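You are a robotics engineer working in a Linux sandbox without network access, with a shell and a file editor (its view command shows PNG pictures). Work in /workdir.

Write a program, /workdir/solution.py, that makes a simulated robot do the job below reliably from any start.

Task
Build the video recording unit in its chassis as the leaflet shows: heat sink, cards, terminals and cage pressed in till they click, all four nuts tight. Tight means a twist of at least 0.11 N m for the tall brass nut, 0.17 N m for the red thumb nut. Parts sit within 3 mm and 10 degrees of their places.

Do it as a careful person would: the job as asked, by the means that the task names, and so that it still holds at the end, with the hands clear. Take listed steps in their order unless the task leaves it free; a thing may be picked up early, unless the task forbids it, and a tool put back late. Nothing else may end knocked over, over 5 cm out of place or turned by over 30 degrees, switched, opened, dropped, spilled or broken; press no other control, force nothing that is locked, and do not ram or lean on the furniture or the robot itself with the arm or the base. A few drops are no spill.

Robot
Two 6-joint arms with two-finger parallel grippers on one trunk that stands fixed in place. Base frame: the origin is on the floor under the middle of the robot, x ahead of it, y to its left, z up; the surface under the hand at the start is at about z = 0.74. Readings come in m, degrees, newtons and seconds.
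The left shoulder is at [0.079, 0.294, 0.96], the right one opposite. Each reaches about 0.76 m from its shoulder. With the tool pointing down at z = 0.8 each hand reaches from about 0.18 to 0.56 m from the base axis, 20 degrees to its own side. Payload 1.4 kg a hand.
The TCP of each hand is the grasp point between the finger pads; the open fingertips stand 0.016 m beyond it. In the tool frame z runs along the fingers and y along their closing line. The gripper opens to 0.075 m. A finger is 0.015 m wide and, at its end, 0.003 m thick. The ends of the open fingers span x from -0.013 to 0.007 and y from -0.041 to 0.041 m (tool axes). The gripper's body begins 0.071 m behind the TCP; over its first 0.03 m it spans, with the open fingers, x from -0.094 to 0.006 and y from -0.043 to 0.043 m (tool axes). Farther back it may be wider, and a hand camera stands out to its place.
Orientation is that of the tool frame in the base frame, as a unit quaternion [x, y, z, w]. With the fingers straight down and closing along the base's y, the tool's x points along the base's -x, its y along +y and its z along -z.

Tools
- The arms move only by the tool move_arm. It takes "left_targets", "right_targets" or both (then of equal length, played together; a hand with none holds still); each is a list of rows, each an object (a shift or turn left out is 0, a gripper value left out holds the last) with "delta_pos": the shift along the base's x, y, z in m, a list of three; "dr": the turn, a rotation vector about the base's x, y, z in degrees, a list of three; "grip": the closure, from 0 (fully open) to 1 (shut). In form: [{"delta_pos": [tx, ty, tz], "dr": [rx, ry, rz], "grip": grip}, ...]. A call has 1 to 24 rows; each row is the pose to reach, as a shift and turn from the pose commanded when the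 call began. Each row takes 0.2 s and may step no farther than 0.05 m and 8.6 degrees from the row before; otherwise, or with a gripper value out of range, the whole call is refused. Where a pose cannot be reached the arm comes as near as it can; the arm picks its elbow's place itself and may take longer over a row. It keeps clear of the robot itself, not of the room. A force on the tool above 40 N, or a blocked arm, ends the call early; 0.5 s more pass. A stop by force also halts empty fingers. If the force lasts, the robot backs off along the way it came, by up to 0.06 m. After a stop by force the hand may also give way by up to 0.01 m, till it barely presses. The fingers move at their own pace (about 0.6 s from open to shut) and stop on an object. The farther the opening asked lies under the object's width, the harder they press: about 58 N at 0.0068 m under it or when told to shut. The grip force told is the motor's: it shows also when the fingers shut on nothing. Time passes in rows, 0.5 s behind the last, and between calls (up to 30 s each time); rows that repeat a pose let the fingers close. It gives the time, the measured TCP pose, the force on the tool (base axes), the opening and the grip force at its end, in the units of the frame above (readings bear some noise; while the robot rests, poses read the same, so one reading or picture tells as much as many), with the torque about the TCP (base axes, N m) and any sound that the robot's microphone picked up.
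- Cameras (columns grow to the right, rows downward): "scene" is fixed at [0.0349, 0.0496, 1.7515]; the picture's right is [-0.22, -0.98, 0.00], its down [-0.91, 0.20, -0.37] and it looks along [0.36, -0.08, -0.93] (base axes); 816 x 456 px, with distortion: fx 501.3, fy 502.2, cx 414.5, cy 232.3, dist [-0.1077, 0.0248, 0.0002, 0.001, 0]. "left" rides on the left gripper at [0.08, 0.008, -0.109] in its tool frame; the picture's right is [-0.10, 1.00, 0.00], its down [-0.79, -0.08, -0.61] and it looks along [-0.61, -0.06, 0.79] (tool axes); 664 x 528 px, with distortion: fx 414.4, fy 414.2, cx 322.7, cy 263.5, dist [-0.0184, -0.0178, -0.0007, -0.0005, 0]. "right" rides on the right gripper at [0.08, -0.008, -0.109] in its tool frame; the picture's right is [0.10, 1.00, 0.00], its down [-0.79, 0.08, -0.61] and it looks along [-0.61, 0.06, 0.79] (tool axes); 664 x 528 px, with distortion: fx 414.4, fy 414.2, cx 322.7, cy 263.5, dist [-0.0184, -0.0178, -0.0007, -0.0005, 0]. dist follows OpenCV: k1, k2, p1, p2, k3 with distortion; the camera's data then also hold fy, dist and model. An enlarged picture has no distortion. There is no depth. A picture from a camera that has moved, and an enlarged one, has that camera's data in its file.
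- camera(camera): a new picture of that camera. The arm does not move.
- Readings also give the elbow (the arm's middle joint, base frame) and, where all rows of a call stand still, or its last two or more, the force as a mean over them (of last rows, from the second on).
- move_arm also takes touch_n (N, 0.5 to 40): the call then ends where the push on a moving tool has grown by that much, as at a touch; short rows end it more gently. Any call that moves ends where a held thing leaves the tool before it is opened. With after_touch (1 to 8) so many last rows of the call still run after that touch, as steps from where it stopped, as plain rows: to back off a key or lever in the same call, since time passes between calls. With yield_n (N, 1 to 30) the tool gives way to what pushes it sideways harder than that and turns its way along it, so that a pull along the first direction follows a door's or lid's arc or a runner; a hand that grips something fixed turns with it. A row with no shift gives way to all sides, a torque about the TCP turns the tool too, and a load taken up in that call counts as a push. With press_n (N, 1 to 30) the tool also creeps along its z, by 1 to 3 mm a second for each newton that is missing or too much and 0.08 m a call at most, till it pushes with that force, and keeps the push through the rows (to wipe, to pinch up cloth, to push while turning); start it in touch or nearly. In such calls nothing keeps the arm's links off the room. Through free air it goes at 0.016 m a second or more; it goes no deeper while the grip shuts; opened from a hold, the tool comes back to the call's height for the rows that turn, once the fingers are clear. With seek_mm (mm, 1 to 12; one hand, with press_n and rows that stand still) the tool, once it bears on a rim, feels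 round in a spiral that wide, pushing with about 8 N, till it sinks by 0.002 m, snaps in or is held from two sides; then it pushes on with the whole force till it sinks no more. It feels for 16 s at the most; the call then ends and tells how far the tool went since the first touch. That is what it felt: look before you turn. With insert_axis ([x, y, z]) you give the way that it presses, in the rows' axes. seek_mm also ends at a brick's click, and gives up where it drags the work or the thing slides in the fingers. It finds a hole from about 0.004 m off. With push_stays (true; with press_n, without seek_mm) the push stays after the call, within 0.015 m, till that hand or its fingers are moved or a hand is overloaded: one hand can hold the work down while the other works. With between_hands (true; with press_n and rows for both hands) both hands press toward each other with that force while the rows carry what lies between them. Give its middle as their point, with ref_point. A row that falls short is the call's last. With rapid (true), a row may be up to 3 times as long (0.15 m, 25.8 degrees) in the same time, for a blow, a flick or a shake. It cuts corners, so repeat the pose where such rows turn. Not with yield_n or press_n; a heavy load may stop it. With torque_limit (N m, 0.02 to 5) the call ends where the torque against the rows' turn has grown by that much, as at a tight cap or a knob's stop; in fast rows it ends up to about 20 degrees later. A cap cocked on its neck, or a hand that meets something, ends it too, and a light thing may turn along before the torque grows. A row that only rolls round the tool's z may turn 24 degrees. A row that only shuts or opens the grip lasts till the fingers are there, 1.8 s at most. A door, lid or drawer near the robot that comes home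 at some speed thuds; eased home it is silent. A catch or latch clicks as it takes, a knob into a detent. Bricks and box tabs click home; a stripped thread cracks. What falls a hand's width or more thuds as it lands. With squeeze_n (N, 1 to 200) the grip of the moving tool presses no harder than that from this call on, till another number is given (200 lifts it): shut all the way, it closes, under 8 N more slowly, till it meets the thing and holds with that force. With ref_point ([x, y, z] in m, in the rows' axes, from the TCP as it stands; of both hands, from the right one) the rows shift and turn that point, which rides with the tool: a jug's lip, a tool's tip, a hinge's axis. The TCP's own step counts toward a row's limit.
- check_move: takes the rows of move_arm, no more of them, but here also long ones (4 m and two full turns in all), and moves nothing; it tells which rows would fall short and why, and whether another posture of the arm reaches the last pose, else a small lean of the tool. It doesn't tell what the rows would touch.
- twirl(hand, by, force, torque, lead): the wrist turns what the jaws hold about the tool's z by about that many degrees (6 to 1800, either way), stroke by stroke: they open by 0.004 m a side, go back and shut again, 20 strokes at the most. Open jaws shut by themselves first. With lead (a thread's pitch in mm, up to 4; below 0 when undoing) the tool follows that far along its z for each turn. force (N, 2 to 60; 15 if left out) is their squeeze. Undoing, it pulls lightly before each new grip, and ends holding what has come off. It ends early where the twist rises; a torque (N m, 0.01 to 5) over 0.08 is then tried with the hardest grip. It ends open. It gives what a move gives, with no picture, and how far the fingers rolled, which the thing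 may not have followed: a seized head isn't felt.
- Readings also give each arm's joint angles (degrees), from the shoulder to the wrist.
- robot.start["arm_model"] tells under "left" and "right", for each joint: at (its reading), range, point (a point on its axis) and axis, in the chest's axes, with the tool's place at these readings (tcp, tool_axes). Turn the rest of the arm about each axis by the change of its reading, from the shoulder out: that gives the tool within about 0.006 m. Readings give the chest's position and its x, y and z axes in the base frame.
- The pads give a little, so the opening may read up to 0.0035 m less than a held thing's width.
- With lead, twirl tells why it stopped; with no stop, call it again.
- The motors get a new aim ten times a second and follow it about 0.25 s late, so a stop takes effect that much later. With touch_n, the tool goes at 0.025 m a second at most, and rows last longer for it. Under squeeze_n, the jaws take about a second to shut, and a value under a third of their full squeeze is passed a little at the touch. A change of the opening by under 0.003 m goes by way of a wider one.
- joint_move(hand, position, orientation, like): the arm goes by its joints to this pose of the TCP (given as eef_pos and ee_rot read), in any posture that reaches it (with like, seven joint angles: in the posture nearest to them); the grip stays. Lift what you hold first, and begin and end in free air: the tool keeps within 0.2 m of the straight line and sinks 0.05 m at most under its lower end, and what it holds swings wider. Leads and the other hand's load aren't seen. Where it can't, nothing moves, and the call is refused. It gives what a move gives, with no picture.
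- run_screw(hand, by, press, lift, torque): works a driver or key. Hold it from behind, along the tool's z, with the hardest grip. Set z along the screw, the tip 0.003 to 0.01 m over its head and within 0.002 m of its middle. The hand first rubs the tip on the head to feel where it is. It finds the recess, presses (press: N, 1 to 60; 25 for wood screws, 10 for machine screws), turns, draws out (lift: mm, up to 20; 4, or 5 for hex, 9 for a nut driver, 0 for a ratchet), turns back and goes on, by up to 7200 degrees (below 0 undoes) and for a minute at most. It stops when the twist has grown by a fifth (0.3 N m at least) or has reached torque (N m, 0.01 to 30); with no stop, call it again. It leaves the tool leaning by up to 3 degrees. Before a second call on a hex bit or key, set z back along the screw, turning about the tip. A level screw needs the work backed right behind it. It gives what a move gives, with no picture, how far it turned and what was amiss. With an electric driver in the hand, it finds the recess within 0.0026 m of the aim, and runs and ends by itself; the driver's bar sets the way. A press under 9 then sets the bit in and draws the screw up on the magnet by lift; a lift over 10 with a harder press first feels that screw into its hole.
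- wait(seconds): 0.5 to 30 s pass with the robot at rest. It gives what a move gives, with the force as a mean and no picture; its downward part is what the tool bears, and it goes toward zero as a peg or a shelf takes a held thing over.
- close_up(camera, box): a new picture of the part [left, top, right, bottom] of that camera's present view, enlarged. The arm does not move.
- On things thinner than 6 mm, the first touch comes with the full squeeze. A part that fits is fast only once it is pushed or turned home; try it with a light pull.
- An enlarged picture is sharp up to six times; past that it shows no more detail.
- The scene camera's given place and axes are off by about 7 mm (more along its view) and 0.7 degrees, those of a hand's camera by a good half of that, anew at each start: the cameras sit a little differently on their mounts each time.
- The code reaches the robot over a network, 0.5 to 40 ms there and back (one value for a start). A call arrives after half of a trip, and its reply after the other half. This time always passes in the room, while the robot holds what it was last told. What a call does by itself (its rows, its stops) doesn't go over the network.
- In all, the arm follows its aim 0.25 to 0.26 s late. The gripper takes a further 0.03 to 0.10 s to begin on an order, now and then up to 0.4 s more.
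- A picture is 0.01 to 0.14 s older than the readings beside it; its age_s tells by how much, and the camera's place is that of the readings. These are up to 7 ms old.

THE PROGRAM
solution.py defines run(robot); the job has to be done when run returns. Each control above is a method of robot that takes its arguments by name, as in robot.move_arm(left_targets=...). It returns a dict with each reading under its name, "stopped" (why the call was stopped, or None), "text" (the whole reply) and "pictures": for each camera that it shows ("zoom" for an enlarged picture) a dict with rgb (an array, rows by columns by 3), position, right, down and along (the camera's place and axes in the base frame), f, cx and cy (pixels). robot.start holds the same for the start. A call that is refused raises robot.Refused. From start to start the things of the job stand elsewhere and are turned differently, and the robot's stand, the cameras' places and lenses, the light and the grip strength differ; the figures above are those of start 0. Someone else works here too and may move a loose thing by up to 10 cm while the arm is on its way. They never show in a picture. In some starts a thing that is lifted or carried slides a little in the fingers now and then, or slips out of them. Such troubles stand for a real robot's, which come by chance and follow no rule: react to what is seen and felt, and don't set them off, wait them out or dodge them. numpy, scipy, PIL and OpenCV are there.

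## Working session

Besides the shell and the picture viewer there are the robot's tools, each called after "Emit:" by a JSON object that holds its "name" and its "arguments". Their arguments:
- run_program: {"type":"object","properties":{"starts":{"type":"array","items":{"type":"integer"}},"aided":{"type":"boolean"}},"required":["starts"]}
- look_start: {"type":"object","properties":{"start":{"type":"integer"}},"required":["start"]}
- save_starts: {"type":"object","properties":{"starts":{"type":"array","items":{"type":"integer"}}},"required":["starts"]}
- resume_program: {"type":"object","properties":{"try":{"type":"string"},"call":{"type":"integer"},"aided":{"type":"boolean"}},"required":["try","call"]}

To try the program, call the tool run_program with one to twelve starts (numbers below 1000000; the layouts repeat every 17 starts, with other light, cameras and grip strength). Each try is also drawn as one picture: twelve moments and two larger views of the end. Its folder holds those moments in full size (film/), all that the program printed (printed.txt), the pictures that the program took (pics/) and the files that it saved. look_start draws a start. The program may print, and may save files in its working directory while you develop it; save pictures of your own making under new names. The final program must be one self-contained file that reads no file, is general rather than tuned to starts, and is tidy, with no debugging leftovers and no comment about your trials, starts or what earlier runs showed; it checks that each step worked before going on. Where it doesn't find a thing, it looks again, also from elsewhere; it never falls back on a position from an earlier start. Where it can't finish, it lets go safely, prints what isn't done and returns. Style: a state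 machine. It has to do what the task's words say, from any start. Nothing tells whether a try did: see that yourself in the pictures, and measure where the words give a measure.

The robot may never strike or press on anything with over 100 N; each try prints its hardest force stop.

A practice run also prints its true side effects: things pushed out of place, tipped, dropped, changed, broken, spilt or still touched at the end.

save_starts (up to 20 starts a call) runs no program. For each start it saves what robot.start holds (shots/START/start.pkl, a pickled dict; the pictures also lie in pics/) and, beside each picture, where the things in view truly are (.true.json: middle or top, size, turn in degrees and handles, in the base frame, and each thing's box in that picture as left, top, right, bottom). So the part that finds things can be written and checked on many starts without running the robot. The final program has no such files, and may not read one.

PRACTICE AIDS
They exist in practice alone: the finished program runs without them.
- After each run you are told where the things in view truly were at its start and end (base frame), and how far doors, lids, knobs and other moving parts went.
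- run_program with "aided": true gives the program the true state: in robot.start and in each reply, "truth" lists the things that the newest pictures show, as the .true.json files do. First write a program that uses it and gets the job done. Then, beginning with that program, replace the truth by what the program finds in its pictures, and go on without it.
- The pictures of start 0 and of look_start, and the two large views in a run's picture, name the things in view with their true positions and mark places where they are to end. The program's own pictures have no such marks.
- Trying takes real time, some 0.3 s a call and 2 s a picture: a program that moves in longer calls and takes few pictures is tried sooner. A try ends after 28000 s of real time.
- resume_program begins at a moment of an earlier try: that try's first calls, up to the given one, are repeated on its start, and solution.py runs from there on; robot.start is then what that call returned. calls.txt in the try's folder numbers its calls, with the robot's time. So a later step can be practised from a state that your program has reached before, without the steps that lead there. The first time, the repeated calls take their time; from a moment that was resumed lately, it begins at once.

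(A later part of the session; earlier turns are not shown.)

```bash
cd /workdir; cat src/f_arm.py src/g_motion.py src/h_sight.py
```

```text
# --------------------------------------------------------------------------------------------------------- arm

STIFFNESS = np.radians([80.0, 80, 80, 10, 10, 10]) * 1000
FRICTION = np.array([0.15, 0.46, 0.27, 0.22, 0.18, 0.22])
SCATTER = np.array([0.12, 0.2, 0.4, 0.35, 0.17, 0.17])
ROW_SHIFT, ROW_TURN, ROWS = 47.0, 8.2, 24

# What is learnt of an arm: joint offsets, how three joints bend, the kit's shift and turn, the tool's shift and turn.
USUAL_BEND = (0.6, 0.0, 0.85)
ERROR_SPREAD = np.array([1, 1.5, 1.5, 3, 3, 4, 0.5, 0.4, 0.5, 15, 15, 8, 0.6, 0.6, 1, 0.7, 0.7, 0.7, 0.3, 0.3, 0.3])
KIT_NEAR = np.array([535.0, 0.0, 750.0])
UNEXPLAINED = np.diag(np.r_[0.7, 0.7, 0.7, 0.18, 0.18, 0.18] ** 2)


def difference(A, B):
    """The shift of the origin and the turn that lead from pose B to pose A."""
    return np.r_[A[:3, 3] - B[:3, 3], spin_of(A[:3, :3] @ B[:3, :3].T)]


class Trouble(Exception):
    """A step did not go as planned."""


class Calibration:
    """Where the tool truly is in the world for given joint readings, learnt from sightings of the kit."""

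    def __init__(self, side, kit):
        self.side, self.sightings = side, []
        self.guess = np.r_[np.zeros(6), USUAL_BEND, kit[:3, 3] - KIT_NEAR, spin_of(kit), np.zeros(6)]
        self.errors, self.spread = self.guess, np.diag(ERROR_SPREAD ** 2)

    @staticmethod
    def frames(errors):
        return pose(KIT_NEAR + errors[9:12], spin(errors[12:15])), pose(errors[15:18], spin(errors[18:21]))

    @staticmethod
    def bend(q, errors):
        lever = np.sin(np.radians(np.cumsum(q[..., 1:4], -1)))
        extra = np.zeros(np.shape(q)) + errors[:6]
        extra[..., 1:4] += errors[6:9] * (lever - (0.5, 0.9, 0.3))
        return extra

    def tool(self, q, errors=None):
        errors = self.errors if errors is None else errors
        kit, tip = self.frames(errors)
        return inv(kit) @ chain(self.side, q + self.bend(q, errors))[0] @ tip

    def readings(self, T):
        """The joint readings at which the tool is at these world poses."""
        kit, tip = self.frames(self.errors)
        true = joints(self.side, kit @ T @ inv(tip))
        q = true - self.bend(true - self.errors[:6], self.errors)
        q[..., 2] = np.where(true[..., 2] < JOINT_LOW[2] - 4, np.minimum(true[..., 2], q[..., 2]), q[..., 2])
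        return q

    def rates(self, q):
        here = self.tool(q)
        return np.array([difference(self.tool(q, self.errors + d), here) for d in 0.1 * np.eye(len(self.errors))]).T / 0.1

    def doubt(self, q):
        """The covariance of the tool's pose."""
        J = self.rates(q)
        return J @ self.spread @ J.T + UNEXPLAINED

    def learn(self, q, T, info):
        """Takes in a sighting of the tool at T. One that disagrees with all the others counts for little."""
        noise = 4 * np.linalg.inv(info + trust(100, 30)) + UNEXPLAINED
        self.sightings = self.sightings[:12] + self.sightings[12:][-45:] + [[q, T, noise, None]]
        for _ in range(4 if len(self.sightings) < 6 else 1):
            for sighting in self.sightings:
                if len(self.sightings) < 6 or sighting[3] is None:
                    sighting[3] = self.rates(sighting[0])
            misses = np.array([difference(T, self.tool(q)) for q, T, _, _ in self.sightings])
            noises, J = (np.array([sighting[k] for sighting in self.sightings]) for k in (2, 3))
            for again in range(4):
                JW = J.transpose(0, 2, 1) @ np.linalg.inv(noises)
                self.spread = np.linalg.inv(np.diag(ERROR_SPREAD ** -2) + (JW @ J).sum(0))
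                step = self.spread @ ((self.guess - self.errors) / ERROR_SPREAD ** 2 + np.einsum("kij,kj->i", JW, misses))
                rest = (misses - J @ step)[..., None]
                odd = (rest * np.linalg.solve(noises - J @ self.spread @ J.transpose(0, 2, 1), rest)).sum((1, 2))
                if len(odd) < 4 or odd.max() < 35:
                    break
                noises[odd.argmax()] *= 30
            self.errors = self.errors + step


class Arm:
    """One arm. aim is the pose last commanded and read the pose last read, both in the base frame."""

    def __init__(self, robot, side, kit):
        self.robot, self.side = robot, side
        self.calibration = Calibration(side, kit)
        self.local = HERE
        self.note(robot.start)
        self.aim = self.read
        self.told_mount = inv(self.read) @ View(robot.start["pictures"][side]).told
        self.mount = self.told_mount
        self.opening, self.load, self.heard, self.whites = WIDEST, None, "", []

    def note(self, reply):
        def value(name):
            return np.asarray(reply[f"{self.side}_{name}"], float)

        self.read = pose(1000 * value("eef_pos"), Rotation.from_quat(value("ee_rot")).as_matrix())
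        self.q, self.width = joints(self.side, self.read), 1000 * float(value("width"))
        self.force, self.moment, self.squeeze = value("force"), value("moment"), float(value("gripper_force"))

    @property
    def T(self):
        """The tool's pose in the world."""
        return self.local @ self.calibration.tool(self.q)

    @property
    def white(self):
        """The shades in which the hand's camera shows the mat."""
        return np.median(self.whites, 0)

    def readings(self, T):
        return self.calibration.readings(inv(self.local) @ T)

    def reach(self, poses):
        """The degrees of leeway at these world poses; negative where the arm cannot go."""
        return leeway(self.readings(poses))

    def shell(self):
        """The hand with what it holds."""
        hand = hand_shell(self.side, self.width)
        if self.load is None:
            return hand
        return np.vstack([hand, shell_of(apply(self.load.T, self.load.model.skin), 0)])

    def cover(self):
        """What hides things from the hand's camera."""
        T = self.T
        return [(hand_cover(round(self.width * 2) / 2), T)] + ([(self.load.model, T @ self.load.T)] if self.load else [])

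    def send(self, aims, openings=None, **options):
        """Plays the aims as rows, each with its opening of the fingers. Tells whether they all ran."""
        openings = np.clip(np.broadcast_to(self.opening if openings is None else openings, len(aims)), 0, WIDEST)
        self.opening = float(openings[-1])
        for k in range(0, len(aims), ROWS):
            steps = [difference(T, self.aim) for T in aims[k:k + ROWS]]
            rows = [{"delta_pos": (s[:3] / 1000).tolist(), "dr": s[3:].tolist(), "grip": float(1 - opening / WIDEST)}
                    for s, opening in zip(steps, openings[k:])]
            reply = self.robot.move_arm(**{self.side + "_targets": rows}, **options)
            self.note(reply)
            self.heard += str(reply.get("heard", ""))
            trace(self, aims[k:k + ROWS])  #d
            self.aim = aims[k:k + ROWS][-1]
            if reply["stopped"] or "out of reach" in reply["text"]:
                self.aim = self.read
                return False
        return True

    def follow(self, legs):
        """Moves the aim straight in joint space through the postures of each leg, easing in and out of the legs."""
        aims, start = [], joints(self.side, self.aim)
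        for leg in legs:
            corners = np.vstack([start, leg])
            fine = np.vstack([corners[:1]] + [np.linspace(a, b, 7)[1:] for a, b in zip(corners, corners[1:])])
            poses = [chain(self.side, q)[0] for q in fine]
            run = np.cumsum([0] + [max(d / ROW_SHIFT, a / ROW_TURN, 1e-6) for d, a in map(gap, poses, poses[1:])])
            size = run[-1] * 1.03
            count = int(np.ceil(size + min(size, 2) / 2))
            speeds = np.minimum(np.minimum(np.arange(count), np.arange(count)[::-1]) / 2 + 0.5, 1)
            marks = run[-1] * np.cumsum(speeds) / speeds.sum()
            aims += [chain(self.side, q)[0] for q in np.array([np.interp(marks, run, column) for column in fine.T]).T]
            start = corners[-1]
        return self.send(aims + aims[-1:])

    def posture(self, T, force=(0, 0, 0), point=(0, 0, 0), twist=(0, 0, 0)):
        """The joint aims that hold the tool at T while a point of it pushes with a force (N) and twists (N mm)."""
        q = self.readings(T)
        J = jacobian(self.side, q, apply(chain(self.side, q)[0], point))
        return q + (np.degrees(J[:3]).T @ force + J[3:].T @ twist) / STIFFNESS

    def rows(self, postures, lead=1.0):
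        """The aims that lead through joint aims, each joint led by that share of its friction."""
        postures, aims = np.array(postures), [self.aim]
        earlier = np.vstack([np.tile(self.q, (4, 1)), postures])[:len(postures)]
        for q in postures + lead * FRICTION * np.tanh((postures - earlier) / SCATTER):
            last, goal = aims[-1], chain(self.side, q)[0]
            count = int(max(np.divide(gap(last, goal), (ROW_SHIFT, ROW_TURN)))) + 1
            aims += [blend(last, goal, (k + 1) / count) for k in range(count)]
        return aims[1:]

    def steer(self, postures, lead=1.0, rest=1):
        """Plays joint aims and then rests for some rows. Tells whether they all ran."""
        aims = self.rows(postures, lead)
        return self.send(aims + aims[-1:] * rest)

    def glide(self, goals, step=6.0, point=(0, 0, 0), force=(0, 0, 0)):
        """Moves a point of the tool straight from pose to pose, by about step mm a row."""
        postures = []
        for start, goal in zip([self.T, *goals], goals):
            count = int(max(np.divide(gap(start, goal, point), (step, step)))) + 1
            postures += [self.posture(blend(start, goal, (k + 1) / count, point), force, point) for k in range(count)]
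        if not self.steer(postures):
            raise Trouble("the arm was stopped")

    def miss(self, T, point=(0, 0, 0)):
        return apply(T, point) - apply(self.T, point)

    def learn_aim(self, T):
        """In free air, what the tool misses of a pose beyond its scatter is owed to the load or to a stop."""
        q = self.readings(T)
        share = 0.95 - 0.85 * np.exp(-np.sum(((q - self.q) / SCATTER) ** 2) / 40)
        miss = share * difference(self.read, chain(self.side, q)[0])
        self.aim = pose(self.aim[:3, 3] + miss[:3], spin(miss[3:]) @ self.aim[:3, :3])

    def settle(self, T, within=(1.5, 1.5, 2.5), tries=3, point=(0, 0, 0)):
        """Glides to a pose in free air, again till it is there."""
        for _ in range(tries):
            self.glide([T], 8.0, point)
            self.learn_aim(T)
            debug(f"   settle {self.miss(T, point).round(1)} {gap(T, self.T)[1]:.1f}")  #d
            if (np.abs(self.miss(T, point)) < within).all() and gap(T, self.T)[1] < 1.0:
                break

    def open(self, opening):
        self.send([self.aim], opening, squeeze_n=200)

    def close(self, force):
        self.send([self.aim], 0, squeeze_n=force)

    def picture(self, points=None, least=110):
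        """A picture of the hand's camera, enlarged to these world points if any are given."""
        if points is None:
            view = View(self.robot.camera(camera=self.side)["pictures"][self.side])
        else:
            q = apply(inv(self.T @ self.mount), points)
            pixels = HAND_CENTRE + HAND_FOCUS * q[:, :2] / np.maximum(q[:, 2:], 1)
            half = HAND_SIZE / 2 * np.clip((np.ptp(pixels, axis=0) / HAND_SIZE).max(), least / HAND_SIZE[0], 1)
            middle = np.clip((pixels.min(0) + pixels.max(0)) / 2, half, HAND_SIZE - half)
            corners = np.r_[middle - half, middle + half].round().astype(int).tolist()
            view = View(self.robot.close_up(camera=self.side, box=corners)["pictures"]["zoom"])
        view.T = self.T @ self.mount
        return view

# ------------------------------------------------------------------------------------------------------ motion

PARK = np.array([45.0, -5, 95, 75, 0, 0])
TRANSIT_ROOM, LEEWAY, SMALL_PARTS_TOP = 11.0, 2.5, 40.0


def raised(side, q, height):
    """The posture that holds the tool so much higher, or as near to that as the joints allow."""
    if height <= 0:
        return q
    q = joints(side, shifted(chain(side, q)[0], height * Z))
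    q = q + max(JOINT_LOW[2] + LEEWAY - q[2], 0) * np.array([0, -0.5, 1, -0.5, 0, 0])
    return np.clip(q, JOINT_LOW + LEEWAY, JOINT_HIGH - LEEWAY)


def passage(arm, relief, shell, a, b, floor):
    """The least room that the hand has on the straight way between two postures, also over a level floor."""
    count = int(np.abs((b - a) * (1, 1, 0.7, 0.5, 0.4, 0.3)).sum() / 1.6) + 2
    poses = np.array([arm.local @ arm.calibration.tool(q) for q in np.linspace(a, b, count)])
    return min(relief.room(poses, shell).min(), (poses[:, 2, :3] @ shell[:, :3].T + poses[:, 2, 3:]).min() - floor)


def route(arm, relief, goal):
    """Postures that lead to the goal: up, across and down, as low as there is room."""
    shell, ends = arm.shell(), (arm.q, goal)
    poses = np.array([arm.local @ arm.calibration.tool(q) for q in ends])
    tight = np.minimum(relief.room(poses, shell), 2) - 2.5
    floor = SMALL_PARTS_TOP if np.linalg.norm(poses[0, :2, 3] - poses[1, :2, 3]) > 70 else -np.inf
    inner = [np.r_[q[0] * share + PARK[0] * SIDES[arm.side] * (1 - share), PARK[1:4], q[4:] * share]
             for share in (1, 0.6) for q in [(arm.q + goal) / 2]]
    for middle, level in itertools.product([None] + inner, (-np.inf, 50, 75, 100, 125, 150, 175, 210, 250)):
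        up, down = ([raised(arm.side, q, h) for h in np.linspace(0, lift, 2 + int(lift // 70))] if lift > 0 else [q]
                    for q, lift in zip(ends, np.maximum(level - poses[:, 2, 3], 0)))
        across = [up[-1], down[-1]] if middle is None else [up[-1], middle, down[-1]]
        legs = [(across, TRANSIT_ROOM, floor), (up, tight[0], -np.inf), (down, tight[1], -np.inf)]
        if all(passage(arm, relief, shell, a, b, low) >= least for leg, least, low in legs for a, b in zip(leg, leg[1:])):
            return [leg for leg in (up[1:], across[1:], down[-2::-1]) if leg]
    raise Trouble("no free way for the arm")


def travel(arm, relief, goal):
    """Takes the arm to a posture or a world pose."""
    goal = goal if goal.ndim == 1 else arm.readings(goal)
    if np.abs(goal - arm.q).max() > 0.8 and not arm.follow(route(arm, relief, goal)):
        raise Trouble("the arm was stopped on its way")


def vantages(arm, targets, distances, rng, slant=45):
    """Tool poses that the arm can take and from which its camera sees a target just past the fingertips."""
    count = len(targets)
    sight = arm.mount[:3, :3] @ unit([0, -0.22, 1])
    facing = np.degrees(np.arctan2(*(targets[:, :2] + KIT_NEAR[:2] - SHOULDER[:2] * (1, SIDES[arm.side])).T[::-1]))
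    R = (Rotation.from_rotvec(np.outer(facing + rng.uniform(-120, 120, count), Z), degrees=True)
         * Rotation.from_rotvec(np.outer(angle(sight, Z) - rng.uniform(0, slant, count), Y), degrees=True)
         * Rotation.from_matrix(DOWN)
         * Rotation.from_rotvec(np.outer(rng.uniform(-50, 50, count), sight), degrees=True)).as_matrix()
    poses = np.tile(HERE, (count, 1, 1))
    poses[:, :3, :3] = R
    poses[:, :3, 3] = targets - R @ arm.mount[:3, 3] - rng.uniform(*distances, (count, 1)) * (R @ sight)
    return poses[arm.reach(poses) > 2 * LEEWAY]


@functools.lru_cache(16)
def open_sky(side, width):
    """Which directions (every fourth pixel) the hand leaves free for its camera, with a margin."""
    eye = at(80, 8 * SIDES[side], -109)
    R = spin(5.7 * SIDES[side] * Z) @ spin(-37.6 * Y) @ spin(90 * Z)
    pixels = np.stack(np.meshgrid(*(np.arange(2, n, 4) for n in HAND_SIZE)), -1)
    rays = np.dstack([(pixels - HAND_CENTRE) / HAND_FOCUS, np.ones(pixels.shape[:2])]) @ R.T
    return ~hand_cover(width).hides(eye, eye + 300 * rays.reshape(-1, 3), 3.0).reshape(pixels.shape[:2])


def in_picture(arm, poses, points):
    """For each tool pose and each point: whether the hand's camera sees it past the fingers."""
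    camera = poses @ arm.told_mount
    q = (points - camera[:, None, :3, 3]) @ camera[:, :3, :3]
    pixels = HAND_CENTRE + HAND_FOCUS * q[..., :2] / np.maximum(q[..., 2:], 1)
    inside = ((pixels > 20) & (pixels < HAND_SIZE - 20)).all(-1)
    u, v = np.moveaxis(np.clip(pixels, 0, HAND_SIZE - 1).astype(int) // 4, -1, 0)
    return inside & open_sky(arm.side, round(arm.width))[v, u]

# ------------------------------------------------------------------------------------------- sightings of the kit

FINGER_BOX = [175, 150, 495, 404]
KIT_FOUND = 0.42


def find_kit(view):
    """The pose of the mat with the chassis in a picture of the scene camera (base frame)."""
    grid = [pose(KIT_NEAR + (x, y, 0), spin(a * Z)) for x in range(-120, 121, 60) for y in range(-150, 151, 60)
            for a in (-4, 0, 4)]
    starts = [pose(view.on_level(view.pixels(T[:3, 3]), KIT_NEAR[2]), T[:3, :3])
              for _, T in slide(KIT, view, grid, 36, 4, most=500)[:5]]
    return max((fit(KIT, [view], T, trust((20, 20, 8), (0.7, 0.7, 4)), (5, 3, 2)) for T in starts), key=lambda f: f.score)


def measure_mount(arm):
    """Learns how the hand's camera truly sits, from the outline of the fingers at two openings."""
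    eye, found = arm.told_mount[:3, 3], None
    for opening in (22, WIDEST):
        arm.open(opening)
        view = View(arm.robot.close_up(camera=arm.side, box=FINGER_BOX)["pictures"]["zoom"], arm.told_mount)
        model = finger_outlines(arm.width)
        model.middle = np.zeros(3)
        if found is None:
            starts = slide(model, view, [pose(d * arm.told_mount[:3, 2]) for d in range(-12, 13, 3)], 14, 0.6)[:4]
            found = max((fit(model, [view], T, trust(5, 0.4), (1.5, 1, 0.6, 0.4, 0.25), about=eye, anchor=HERE)
                         for _, T in starts), key=lambda f: f.score)
        else:
            found = fit(model, [view], found.T, found.info, (1, 0.6, 0.4, 0.25), about=apply(found.T, eye))
    arm.mount = inv(found.T) @ arm.told_mount
    return found.score


def register(arm, views, covers, model=KIT):
    """Corrects the arm's calibration by the fixed things in pictures taken from one pose. Gives the fit's score."""
    arm.local = HERE
    T = arm.T
    for view in views[::-1]:
        view.T = T @ arm.mount
    eye, sight, covers = view.T[:3, 3], view.T[:3, 2], [*arm.cover(), *covers]
    doubt = arm.calibration.doubt(arm.q)
    prior = np.linalg.inv(6 * doubt)
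    turn = np.sqrt(np.trace(doubt[3:, 3:]) / 3)
    shift = np.hypot(np.sqrt(np.trace(doubt[:3, :3]) / 3), 4 * turn)
    best = fit(model, views, HERE, prior, (1.6, 1, 0.6, 0.4), covers, T[:3, 3], most=300) if shift < 3 else Fit(HERE)
    if best.score < KIT_FOUND + 0.08 and (shift > 3 or best.count > 150):
        turns, depths = (step * np.arange(-n, n + 1) for step, n in ((2.5, min(int(1.8 * turn), 6)), (18, int(shift > 7))))
        poses = [shifted(turned(HERE, a * sight, eye), d * sight) for a in turns for d in depths]
        for _, start in slide(model, view, poses, np.clip(5 * shift, 28, 85), 3, covers, 200)[:4]:
            found = fit(model, views, start, prior / 6, (4, 2.5, 1.5, 1, 0.6, 0.4), covers, T[:3, 3], HERE, 300)
            best = max(best, found, key=lambda f: f.score)
            if best.score > KIT_FOUND + 0.15:
                break
    true = inv(best.T) @ T
    miss = difference(true, T)
    odd = miss @ np.linalg.solve(doubt, miss) > 60
    debug(f"  register {best.score:.2f} n{best.count} shift {shift:.1f} miss {miss.round(1)}", "ODD" * int(odd))  #d
    if best.score < KIT_FOUND + 0.1 * odd or best.count < (250 if odd or shift > 5 else 60):
        return 0.0
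    arm.calibration.learn(arm.q, true, best.seen)
    modelled = arm.calibration.tool(arm.q)
    rest = np.linalg.solve(best.seen + np.linalg.inv(UNEXPLAINED), best.seen @ difference(true, modelled))
    arm.local = shifted(turned(HERE, rest[3:], modelled[:3, 3]), rest[:3])
    for view in views:
        view.T = arm.T @ arm.mount
    return best.score


def chassis_vantage(arm, relief, earlier, rng):
    """A tool pose from which the camera sees much of the kit, with a posture unlike the earlier ones."""
    targets = rng.uniform((-70, -40, 0), (0, 70, 0), (900, 3))
    poses = vantages(arm, targets, (240, 360), rng, 48)[:150]
    poses = poses[relief.room(poses, arm.shell()) > TRANSIT_ROOM]
    q = arm.readings(poses)
    novelty = np.min([np.linalg.norm(q - other, axis=1) for other in earlier] + [np.full(len(q), 45)], 0)
    return poses[np.argmax(in_picture(arm, poses, KIT.edges()[0][::15]).mean(1) * novelty)]
```

```bash
cd /workdir; cat src/i_search.py src/j_bench.py
```

```text
# ---------------------------------------------------------------------------------------------- finding the parts

CELLS, SHIFTS, FINE, SPINS = 10, 8, 4, 24
HALF_TURN = [np.eye(3), spin(180 * Z)]
SYMMETRIES = {"heat sink": HALF_TURN, "power card": HALF_TURN, "memory card": HALF_TURN, "filter": HALF_TURN,
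              "terminal": HALF_TURN, "cage": HALF_TURN, "disk": HALF_TURN, "coin cell": HALF_TURN,
              "fan": [R @ spin(a * X) for R in HALF_TURN for a in (0, 90, 180, 270)]}
ROUND = {"brass nut": Z, "red nut": Z, "coin cell": Y}
ALWAYS_UPRIGHT = ("board", "lid")


def facing(direction):
    """A rotation whose z axis is the given direction."""
    return spin(swing(Z, direction))


def sight_lines(kind):
    """Directions from which a part looks different (its own frame)."""
    if kind in ROUND:
        return [spin(a * X) @ Z for a in range(0, 181, 12)]
    k = np.arange(170) + 0.5
    z = 1 - 2 * k / len(k)
    lines = np.c_[np.sqrt(1 - z * z)[:, None] * np.c_[np.cos(2.39996 * k), np.sin(2.39996 * k)], z]
    merit = np.array([lines @ R.T @ (0.3, 0.5, 0.8) for R in SYMMETRIES.get(kind, HALF_TURN[:1])])
    return lines[(merit[0] > merit.max(0) - 0.12) & ((z > 0.2) | (kind not in ALWAYS_UPRIGHT))]


@functools.lru_cache(3)
def templates(kind):
    """Rotations of a part relative to a camera, and for each the edges and colours that it shows, cell by cell."""
    model, side = MODELS[kind], 2 * CELLS + 3
    cell, distance = model.radius / CELLS, max(280, 4 * model.radius)
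    grid = np.array([(u, v, 0) for u in np.arange(-CELLS, CELLS, 0.7) for v in np.arange(-CELLS, CELLS, 0.7)])
    rotations, blocks = [], []
    turns = np.array([spin(a * Z) for a in np.arange(SPINS) * 360 / SPINS])
    for line in sight_lines(kind):
        R, eye = facing(-line), model.middle + distance * line
        p, t = model.outline(eye)
        keep = ~model.hides(eye, p)
        p, t = (p[keep] - model.middle) @ R, t[keep] @ R
        names = model.colours_seen(eye, model.middle + cell * grid @ R.T)
        places = np.vstack([p * distance / (distance + p[:, 2:]) / cell, grid[names != ""]])
        weights = np.r_[np.hypot(t[:, 0], t[:, 1]) * model.step / cell, np.full(len(places) - len(p), 0.49)]
        normals = np.arctan2(t[:, 0], -t[:, 1]) / np.pi + 2 * np.arange(SPINS)[:, None] / SPINS
        planes = np.c_[np.round(normals * DIRECTIONS).astype(int) % DIRECTIONS,
                       np.tile([DIRECTIONS + COLOURS.index(n) for n in names[names != ""]], (SPINS, 1))]
        u, v = np.clip(np.round(places @ turns[:, :2].transpose(0, 2, 1)).astype(int) + CELLS + 1, 0, side - 1).T
        rows = np.broadcast_to(np.arange(SPINS)[:, None], planes.shape)
        block_ = sparse.csr_matrix((np.tile(weights, SPINS).astype(np.float32),
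                                    (rows.ravel(), ((planes * side + v.T) * side + u.T).ravel())),
                                   (SPINS, (DIRECTIONS + len(COLOURS)) * side * side))
        block_.data = np.minimum(block_.data, np.where(block_.indices < DIRECTIONS * side * side, 1, 2)).astype(np.float32)
        blocks.append(block_)
        rotations.append(turns @ R.T)
    return np.vstack(rotations), sparse.vstack(blocks).tocsr()


def hidden(view, pixels, covers, depth):
    """Which pixels are outside the picture or show one of the covers nearer than depth."""
    eye, ends = view.T[:3, 3], view.T[:3, 3] + depth * view.rays(pixels)
    result = ~view.inside(pixels, 0)
    for model, T in covers:
        result |= model.hides(apply(inv(T), eye), apply(inv(T), ends), model.halo)
    return result


def rough_poses(kind, view, place, covers, white, count):
    """The poses near a place that best explain the edges and colours there, whichever way up."""
    model, eye = MODELS[kind], view.T[:3, 3]
    cell, distance, side = model.radius / CELLS, np.linalg.norm(place - eye), 2 * (CELLS + SHIFTS) + 3
    R = view.T[:3, :3] @ facing(view.T[:3, :3].T @ (place - eye))
    patch_ = view.redrawn(R, FINE * distance / cell, FINE * side)
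    J = patch_.tensor(0)
    planes = [edge_strength(J, k * np.pi / DIRECTIONS) for k in range(DIRECTIONS)]
    planes = [cv2.dilate(p, np.ones((5, 5))) for p in planes]
    planes = np.dstack([p - 0.15 - 0.5 * cv2.blur(p, (31, 31)) for p in planes] + [COLOUR_WEIGHT * colour_odds(patch_.rgb, white)])
    planes = planes.reshape(side, FINE, side, FINE, -1).mean((1, 3))
    centres = FINE * np.stack(np.meshgrid(np.arange(side), np.arange(side)), -1).reshape(-1, 2) + (FINE - 1) / 2
    pixels = view.pixels(eye + 100 * patch_.rays(centres))
    planes[hidden(view, pixels, covers, (place - eye) @ view.T[:3, 2]).reshape(side, side)] = 0
    windows = np.lib.stride_tricks.sliding_window_view(planes.transpose(2, 0, 1), (2 * SHIFTS + 1,) * 2, (1, 2))
    rotations, matrix = templates(kind)
    scores = matrix @ windows.reshape(-1, (2 * SHIFTS + 1) ** 2).astype(np.float32)
    rotations, best = R @ rotations, scores.max(1)
    lean = np.degrees(np.arccos(np.clip(np.abs(rotations[:, 2]).max(1), 0, 1)))
    merit = best - 0.004 * best.max() * np.maximum(lean - 8, 0)
    if kind in ALWAYS_UPRIGHT:
        merit[rotations[:, 2, 2] < 0.85] = -np.inf
    poses = []
    while len(poses) < count and np.isfinite(merit.max()):
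        k = merit.argmax()
        dv, du = np.divmod(scores[k].argmax(), 2 * SHIFTS + 1)
        middle = place + cell * R @ (du - SHIFTS, dv - SHIFTS, 0)
        poses.append(pose(middle - rotations[k] @ model.middle, rotations[k]))
        merit[likeness(kind, rotations, rotations[k]) < 22] = -np.inf
    return poses


def likeness(kind, rotations, R):
    """The angle between each of a stack of rotations and R, apart from turns that leave the part the same."""
    twins = np.array([R @ S for S in SYMMETRIES.get(kind, HALF_TURN[:1])])
    if kind in ROUND:
        cosines = (rotations @ ROUND[kind]) @ (twins @ ROUND[kind]).T
    else:
        cosines = (np.einsum("...ij,kij->...k", rotations, twins) - 1) / 2
    return np.degrees(np.arccos(np.clip(cosines.max(-1), -1, 1)))


def lowered(model, T, way):
    """The pose moved along a direction till the part touches the mat or the table."""
    for _ in range(3):
        points = apply(T, model.skin)
        T = shifted(T, -way / way[2] * np.percentile(points[:, 2] - ground(points), 1))
    return T


def levelled(kind, T):
    """The nearest pose in which the part lies square, and the angle to it."""
    model, up = MODELS[kind], T[2, :3]
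    ups = [sign * axis for axis in np.eye(3) for sign in (1, -1)]
    if kind in ROUND:
        ups = [ROUND[kind], -ROUND[kind], unit(up - (up @ ROUND[kind]) * ROUND[kind] + 1e-9 * X)]
    turn = swing(T[:3, :3] @ max(ups, key=lambda axis: axis @ up), Z)
    return turned(T, turn, apply(T, model.middle)), np.linalg.norm(turn)


def colour_match(model, T, view, covers, white):
    """The mean odds of the model's colours where it shows, and that area in squared radii and as a share."""
    eye, middle = view.T[:3, 3], apply(T, model.middle)
    steps = np.linspace(-1, 1, 41) * model.radius
    points = middle + np.stack(np.meshgrid(steps, steps, [0]), -1).reshape(-1, 3) @ facing(middle - eye).T
    names = model.colours_seen(apply(inv(T), eye), apply(inv(T), points))
    pixels = view.pixels(points[names != ""])
    shown = ~hidden(view, pixels, covers, (middle - eye) @ view.T[:3, 2])
    if shown.sum() < 10:
        return 0.0, 0.0, 0.0
    u, v = np.round(pixels[shown]).astype(int).T
    odds = colour_odds(view.smooth()[v, u][None], white)[0]
    odds = odds[np.arange(len(u)), [COLOURS.index(n) for n in names[names != ""][shown]]]
    return float(odds.mean()), len(u) / 400, float(shown.mean())


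def judged(model, found, view, covers, white):
    """Adds to a fit how well the colours agree, which share of the part shows, and a merit to compare fits by."""
    found.colour, area, found.shown = colour_match(model, found.T, view, covers, white)
    length = found.count * model.step / model.radius * max(len(model.edges()[0]) / 750, 1)
    found.merit = CELLS * (found.score - 0.3) * length + COLOUR_WEIGHT * CELLS ** 2 * found.colour * area
    return found


def refined(kind, view, T, covers, white):
    """Fits a part that lies loose, square on the ground if the picture allows that."""
    model, eye = MODELS[kind], view.T[:3, 3]
    blurs = tuple(np.geomspace(model.radius / CELLS, max(0.22, model.radius / 150), 5))
    T = lowered(model, T, apply(T, model.middle) - eye)
    found = fit(model, [view], T, trust((10, 10, 3), 15), blurs, covers, most=250)
    square, lean = levelled(kind, found.T)
    if lean < 25:
        square = lowered(model, square, apply(square, model.middle) - eye)
        square = fit(model, [view], square, trust((5, 5, 0.5), (0.4, 0.4, 10)), blurs[2 * (lean < 4):], covers, most=250)
        found = square if square.score > found.score - 0.03 else found
    return judged(model, found, view, covers, white)


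def right_way_round(view, T, covers):
    """The lid's pose or the same turned by half, whichever has the holes where the picture shows them."""
    def holes(T):
        p, t = along(MODELS["lid"].marks, 0.7)
        pixels, normals = image_normals(view, apply(T, p), t @ T[:3, :3].T)
        shown = ~hidden(view, pixels, covers, np.linalg.norm(apply(T, p[0]) - view.T[:3, 3]) - 30)
        shade = shades(view.rgb).mean(2)
        contrasts = []
        for ring_ in np.split(np.arange(len(p)), 2):
            if shown[ring_].all():
                (u, v), r = pixels[ring_].mean(0).round().astype(int), int(np.ptp(pixels[ring_], axis=0).max()) + 1
                around = shade[max(v - r, 0):v + r + 1, max(u - r, 0):u + r + 1]
                contrasts.append(np.abs(cv2.blur(around, (r // 3 + 1,) * 2) - np.median(around)).max())
        return min(contrasts, default=0.2)

    return max((T, T @ pose(R=HALF_TURN[1])), key=holes)


def convincing(found):
    return found.score > 0.64 and found.colour > 0.05 and found.shown > 0.55 and found.score + 0.3 * found.colour > 0.8


def recognise(kind, view, place, covers, white, known=None):
    """The best fit of a part near a place. A known pose that still fits is only refined."""
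    fits = [] if known is None else [refined(kind, view, known, covers, white)]
    if fits and fits[0].score > 0.7 and fits[0].colour > 0.05:
        return fits[0]
    fits += [refined(kind, view, T, covers, white) for T in rough_poses(kind, view, place, covers, white, 7)]
    best = max(fits, key=lambda found: found.merit)
    if kind == "lid":
        best.T = right_way_round(view, best.T, covers)
    return best

# ------------------------------------------------------------------------------------------- what lies where

# For each kind of part: how many there are, the colours that give it away and the least area (mm^2) of each.
SIGNS = {"lid": (1, {"black": 6000}), "board": (1, {"pcb": 1500}), "cage": (1, {"teal": 1500}),
         "disk": (2, {"label": 2000}), "filter": (1, {"blue": 100}), "memory card": (1, {"blue": 150}),
         "power card": (1, {"red": 40, "yellow": 40}), "fan": (1, {"black": 200}), "heat sink": (1, {"steel": 150}),
         "coin cell": (1, {"steel": 50}), "terminal": (2, {"green": 60}), "brass nut": (2, {"brass": 60}),
         "red nut": (2, {"red": 100})}
KEPT_IN = {"disk a": "disk", "disk b": "disk", "filter": "filter", "memory card": "memory card", "coin cell": "coin cell"}
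FIELD_CELL = 2.5
FIELD = np.stack(np.meshgrid(np.arange(-315, 150, FIELD_CELL), np.arange(-365, 430, FIELD_CELL), [0], indexing="ij"), -1)[:, :, 0]
CELLS_SEARCHED = FIELD[4::6, 4::6].reshape(-1, 3)
FOG = Model([box((-330, 140), (-380, 430), (0, 92), "fog")])
OFF_TABLE = Model([box((-900, TABLE_FRONT - 3), (-900, 900), (TABLE_Z - 2, TABLE_Z), "floor")])


class Thing:
    """A part, its pose in the world (in the tool's frame while it is held) and the information on that pose."""

    def __init__(self, kind, T, info, eye=None):
        self.kind, self.T, self.info, self.eye, self.seated = kind, T, info, eye, False

    @property
    def model(self):
        return MODELS[self.kind]

    @property
    def middle(self):
        return apply(self.T, self.model.middle)


def silhouettes(view, covers):
    """The pixels that these models take up."""
    mask = np.zeros(view.size[::-1], np.uint8)
    for model, T in covers:
        local = inv(view.T) @ T
        for solid in model.solids:
            q = apply(local, solid.corners)
            front, behind = q[q[:, 2] > 15], q[q[:, 2] <= 15]
            if len(front):
                a, b = np.repeat(front, len(behind), 0), np.tile(behind, (len(front), 1))
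                q = np.vstack([front, a + (b - a) * (a[:, 2:] - 15) / (a[:, 2:] - b[:, 2:])])
                cv2.fillConvexPoly(mask, cv2.convexHull((view.centre + view.f * q[:, :2] / q[:, 2:]).astype(np.int32)), 1)
    return cv2.dilate(mask, np.ones((7, 7))) > 0


def on_field(view, image, z):
    """A picture's values at the cells of the field, taken at that height; 0 outside the picture."""
    return cv2.remap(np.float32(image), np.float32(view.pixels(FIELD + z * Z)), None, cv2.INTER_LINEAR)


def leads(kind, view, odds, free):
    """The places where the colours of a kind of part show, the likeliest first."""
    model = MODELS[kind]
    z = min(model.high[2] / 2, 8 if model.radius < 60 else 40)
    size = int(1.3 * model.radius / FIELD_CELL) | 1
    strength = np.min([cv2.boxFilter(on_field(view, np.clip(2.5 * odds[..., COLOURS.index(colour)] - 0.75, 0, 1) * free, z),
                                     -1, (size, size), normalize=False) * FIELD_CELL ** 2 / area
                       for colour, area in SIGNS[kind][1].items()], 0)
    strength = cv2.blur(strength, (size // 2 | 1,) * 2)
    places = []
    while strength.max() > 1 and len(places) < 4:
        place = FIELD[np.unravel_index(strength.argmax(), strength.shape)]
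        places.append(place + z * Z)
        strength[np.linalg.norm(FIELD - place, axis=2) < 1.7 * model.radius] = 0
    return places


def around(place, radius):
    return place + radius * np.vstack([np.eye(3), -np.eye(3)])


class Bench:
    """The parts that are known to lie on the table or to sit in the unit."""

    def __init__(self, kit):
        self.trunk = inv(kit)
        self.things = [Thing(kind, pose((*HOLDERS[holder][0], 0)), trust((1.5, 1.5, 0.5), 3)) for holder, kind in KEPT_IN.items()]
        self.looks, self.cache = [], {}

    def loose(self, kind):
        return [thing for thing in self.things if thing.kind == kind and not thing.seated]

    def missing(self, kind):
        return SIGNS[kind][0] - sum(thing.kind == kind for thing in self.things)

    def forget(self, thing):
        """A part is gone from its place, so what earlier pictures covered counts no more."""
        self.things, self.looks = [other for other in self.things if other is not thing], []

    def remembered(self, name, things, make):
        key = [(thing.kind, thing.T.tobytes()) for thing in things]
        if self.cache.get(name, [None])[0] != key:
            self.cache.pop(name, None)
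            self.cache[name] = key, make([(thing.model, thing.T) for thing in things])
        return self.cache[name][1]

    def relief(self, but=None):
        return self.remembered(("relief", but is None), [thing for thing in self.things if thing is not but],
                               lambda models: Relief([*models, (TRUNK, self.trunk)]))

    def fog(self):
        """The relief to keep to while parts may lie anywhere."""
        return self.remembered("fog", [thing for thing in self.things if thing.seated],
                               lambda models: Relief([*models, (FOG, HERE), (TRUNK, self.trunk)]))

    def unit(self):
        """The mat and the chassis with what has been built in."""
        def joined(models):
            return Model(KIT.solids + [solid.moved(T) for model, T in models for solid in model.solids],
                         [apply(T, mark) for model, T in models for mark in model.marks], 2.0)

        return self.remembered("unit", [thing for thing in self.things if thing.seated], joined)

    def covers(self, eye, place, radius, but=None):
        """The pieces of things that may stand between the eye and a ball."""
        covers = []
        for model, T in [(CHASSIS, HERE), (FIXTURES, HERE), (TRUNK_SEEN, self.trunk)] + [
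                (thing.model, thing.T) for thing in self.things if thing is not but]:
            middles, way = apply(T, model.balls[0]) - eye, place - eye
            share = np.clip(middles @ way / (way @ way), 0, 1)
            near = np.linalg.norm(middles - np.outer(share, way), axis=1) < model.balls[1] + radius * share + 3
            if near.any():
                covers.append((Model([solid for solid, keep in zip(model.solids, near) if keep], halo=0.4), T))
        return covers

    def look(self, arm, points=None):
        """A picture, enlarged to some points if any are given, with its pose corrected by the fixed things in sight."""
        view = arm.picture()
        views = [view] if points is None else [view, arm.picture(points)]
        score = register(arm, views, [(thing.model, thing.T) for thing in self.things if not thing.seated], self.unit())
        if score and len(arm.whites) < 5:
            plain = ~silhouettes(view, [*arm.cover(), (FIXTURES, HERE), *self.solid_things()])
            plain = (on_field(view, plain, 0) > 0.99) & (ground(FIELD) == 0)
            if plain.sum() > 1500:
                arm.whites.append(np.median(shades(on_field(view, view.rgb, 0)[plain]), 0))
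        return views[-1], score

    def solid_things(self):
        return [(CHASSIS, HERE), (SURROUNDINGS, HERE), (TRUNK_SEEN, self.trunk)] + [(thing.model, thing.T) for thing in self.things]

    def identify(self, arm, view, kind, place, known=None):
        """The best fit of a part near a place, with the arm's own doubt taken into its information."""
        covers = arm.cover() + self.covers(view.T[:3, 3], place, 1.5 * MODELS[kind].radius, known)
        found = recognise(kind, view, place, covers, arm.white, known and known.T)
        found.info = np.linalg.inv(4 * np.linalg.inv(found.info) + np.linalg.inv(trust(1.5, 0.4)))
        snap(f"{kind} {found.score:.2f} c{found.colour:.2f} s{found.shown:.2f}", view, [(MODELS[kind], found.T)], covers)  #d
        return found

    def examine(self, arm, view):
        """Follows up the leads to missing parts in a picture, and notes what the picture has covered."""
        odds, zooms, open_leads = colour_odds(view.smooth(), arm.white), [], []
        taken = silhouettes(view, [*arm.cover(), (OFF_TABLE, HERE), *self.solid_things()])
        for kind in SIGNS:
            radius = MODELS[kind].radius
            for place in leads(kind, view, odds, ~taken)[:self.missing(kind) + 1] if self.missing(kind) > 0 else ():
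                if self.missing(kind) == 0 or np.linalg.norm(place - view.T[:3, 3]) > 480 + radius:
                    continue
                if not in_picture(arm, arm.T[None], around(place, 0.5 * radius)).mean() > 0.6:
                    open_leads.append(place)
                    continue
                if not any(np.linalg.norm(place - spot) < 0.4 * size and 1 <= size / radius < 1.6 for spot, size, _ in zooms[-1:]):
                    zooms.append((place, radius, arm.picture(around(place, 1.5 * radius + 6))))
                found = self.identify(arm, zooms[-1][2], kind, place)
                debug(f"  lead {kind} at {place.round()}: {found.score:.2f} c{found.colour:.2f} s{found.shown:.2f}")  #d
                if convincing(found) and self.admit(Thing(kind, found.T, found.info, view.T[:3, 3])):
                    taken |= silhouettes(view, [(MODELS[kind], found.T)])
                elif found.score > 0.5 and found.colour > 0.3:
                    open_leads.append(place)
        seen = self.in_sight(arm, arm.T[None])[0].astype(float)
        for place in open_leads:
            seen[np.linalg.norm(CELLS_SEARCHED - place, axis=1) < 25] = -1
        self.looks.append((view.T[:3, 3], seen))

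    def admit(self, thing):
        """Takes a newly found part in, unless it is only a piece of a larger one."""
        def overlap(a, b):
            return a.eye is not None and b.model.hides(apply(inv(b.T), a.eye), apply(inv(b.T) @ a.T, a.model.skin), 4).mean() > 0.7

        if any(overlap(thing, other) for other in self.things if other.model.radius >= thing.model.radius):
            return False
        self.things = [other for other in self.things if other.seated or other.model.radius > thing.model.radius
                       or not overlap(other, thing)] + [thing]
        return True

    def in_sight(self, arm, poses):
        """For each tool pose: which cells the hand's camera sees from near and from above."""
        eyes, cells = (poses @ arm.mount)[:, :3, 3], CELLS_SEARCHED + 6 * Z
        way = eyes[:, None] - cells
        distance = np.linalg.norm(way, axis=2)
        seen = in_picture(arm, poses, cells) & (distance < 470) & (way[..., 2] > 0.62 * distance)
        relief = self.relief()
        for eye, row in zip(eyes, seen):
            row[row] = relief.shows(eye, cells[row])
        return seen

    def best_vantage(self, arm, interest, rng):
        """The tool pose that shows most of the interesting cells from a new side, and how much that is."""
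        interest = interest * (self.relief().height(CELLS_SEARCHED) < 16) + 1e-9
        for _, seen in self.looks:
            interest = interest * np.choose((seen + 1).astype(int), (2, 1, 0.12))
        interest = np.minimum(interest, 6)
        targets = CELLS_SEARCHED[rng.choice(len(interest), 700, p=interest / interest.sum())]
        poses = vantages(arm, targets, (240, 400), rng, 48)[:110]
        poses = poses[self.fog().room(poses, arm.shell()) > TRANSIT_ROOM]
        poses = poses[apply(inv(self.trunk), (poses @ arm.mount)[:, :3, 3])[:, 0] > 170]
        if not len(poses):
            return None, 0.0
        worth = self.in_sight(arm, poses) * interest
        eyes = (poses @ arm.mount)[:, :3, 3]
        for eye, seen in self.looks:
            alike = np.exp(-np.linalg.norm(eyes - eye, axis=1) ** 2 / 110 ** 2)
            worth *= 1 - 0.9 * np.outer(alike, seen != 0)
        gain = worth.sum(1) / (1 + np.abs(arm.readings(poses) - arm.q).max(1) / 300)
        return poses[gain.argmax()], gain.max()
```

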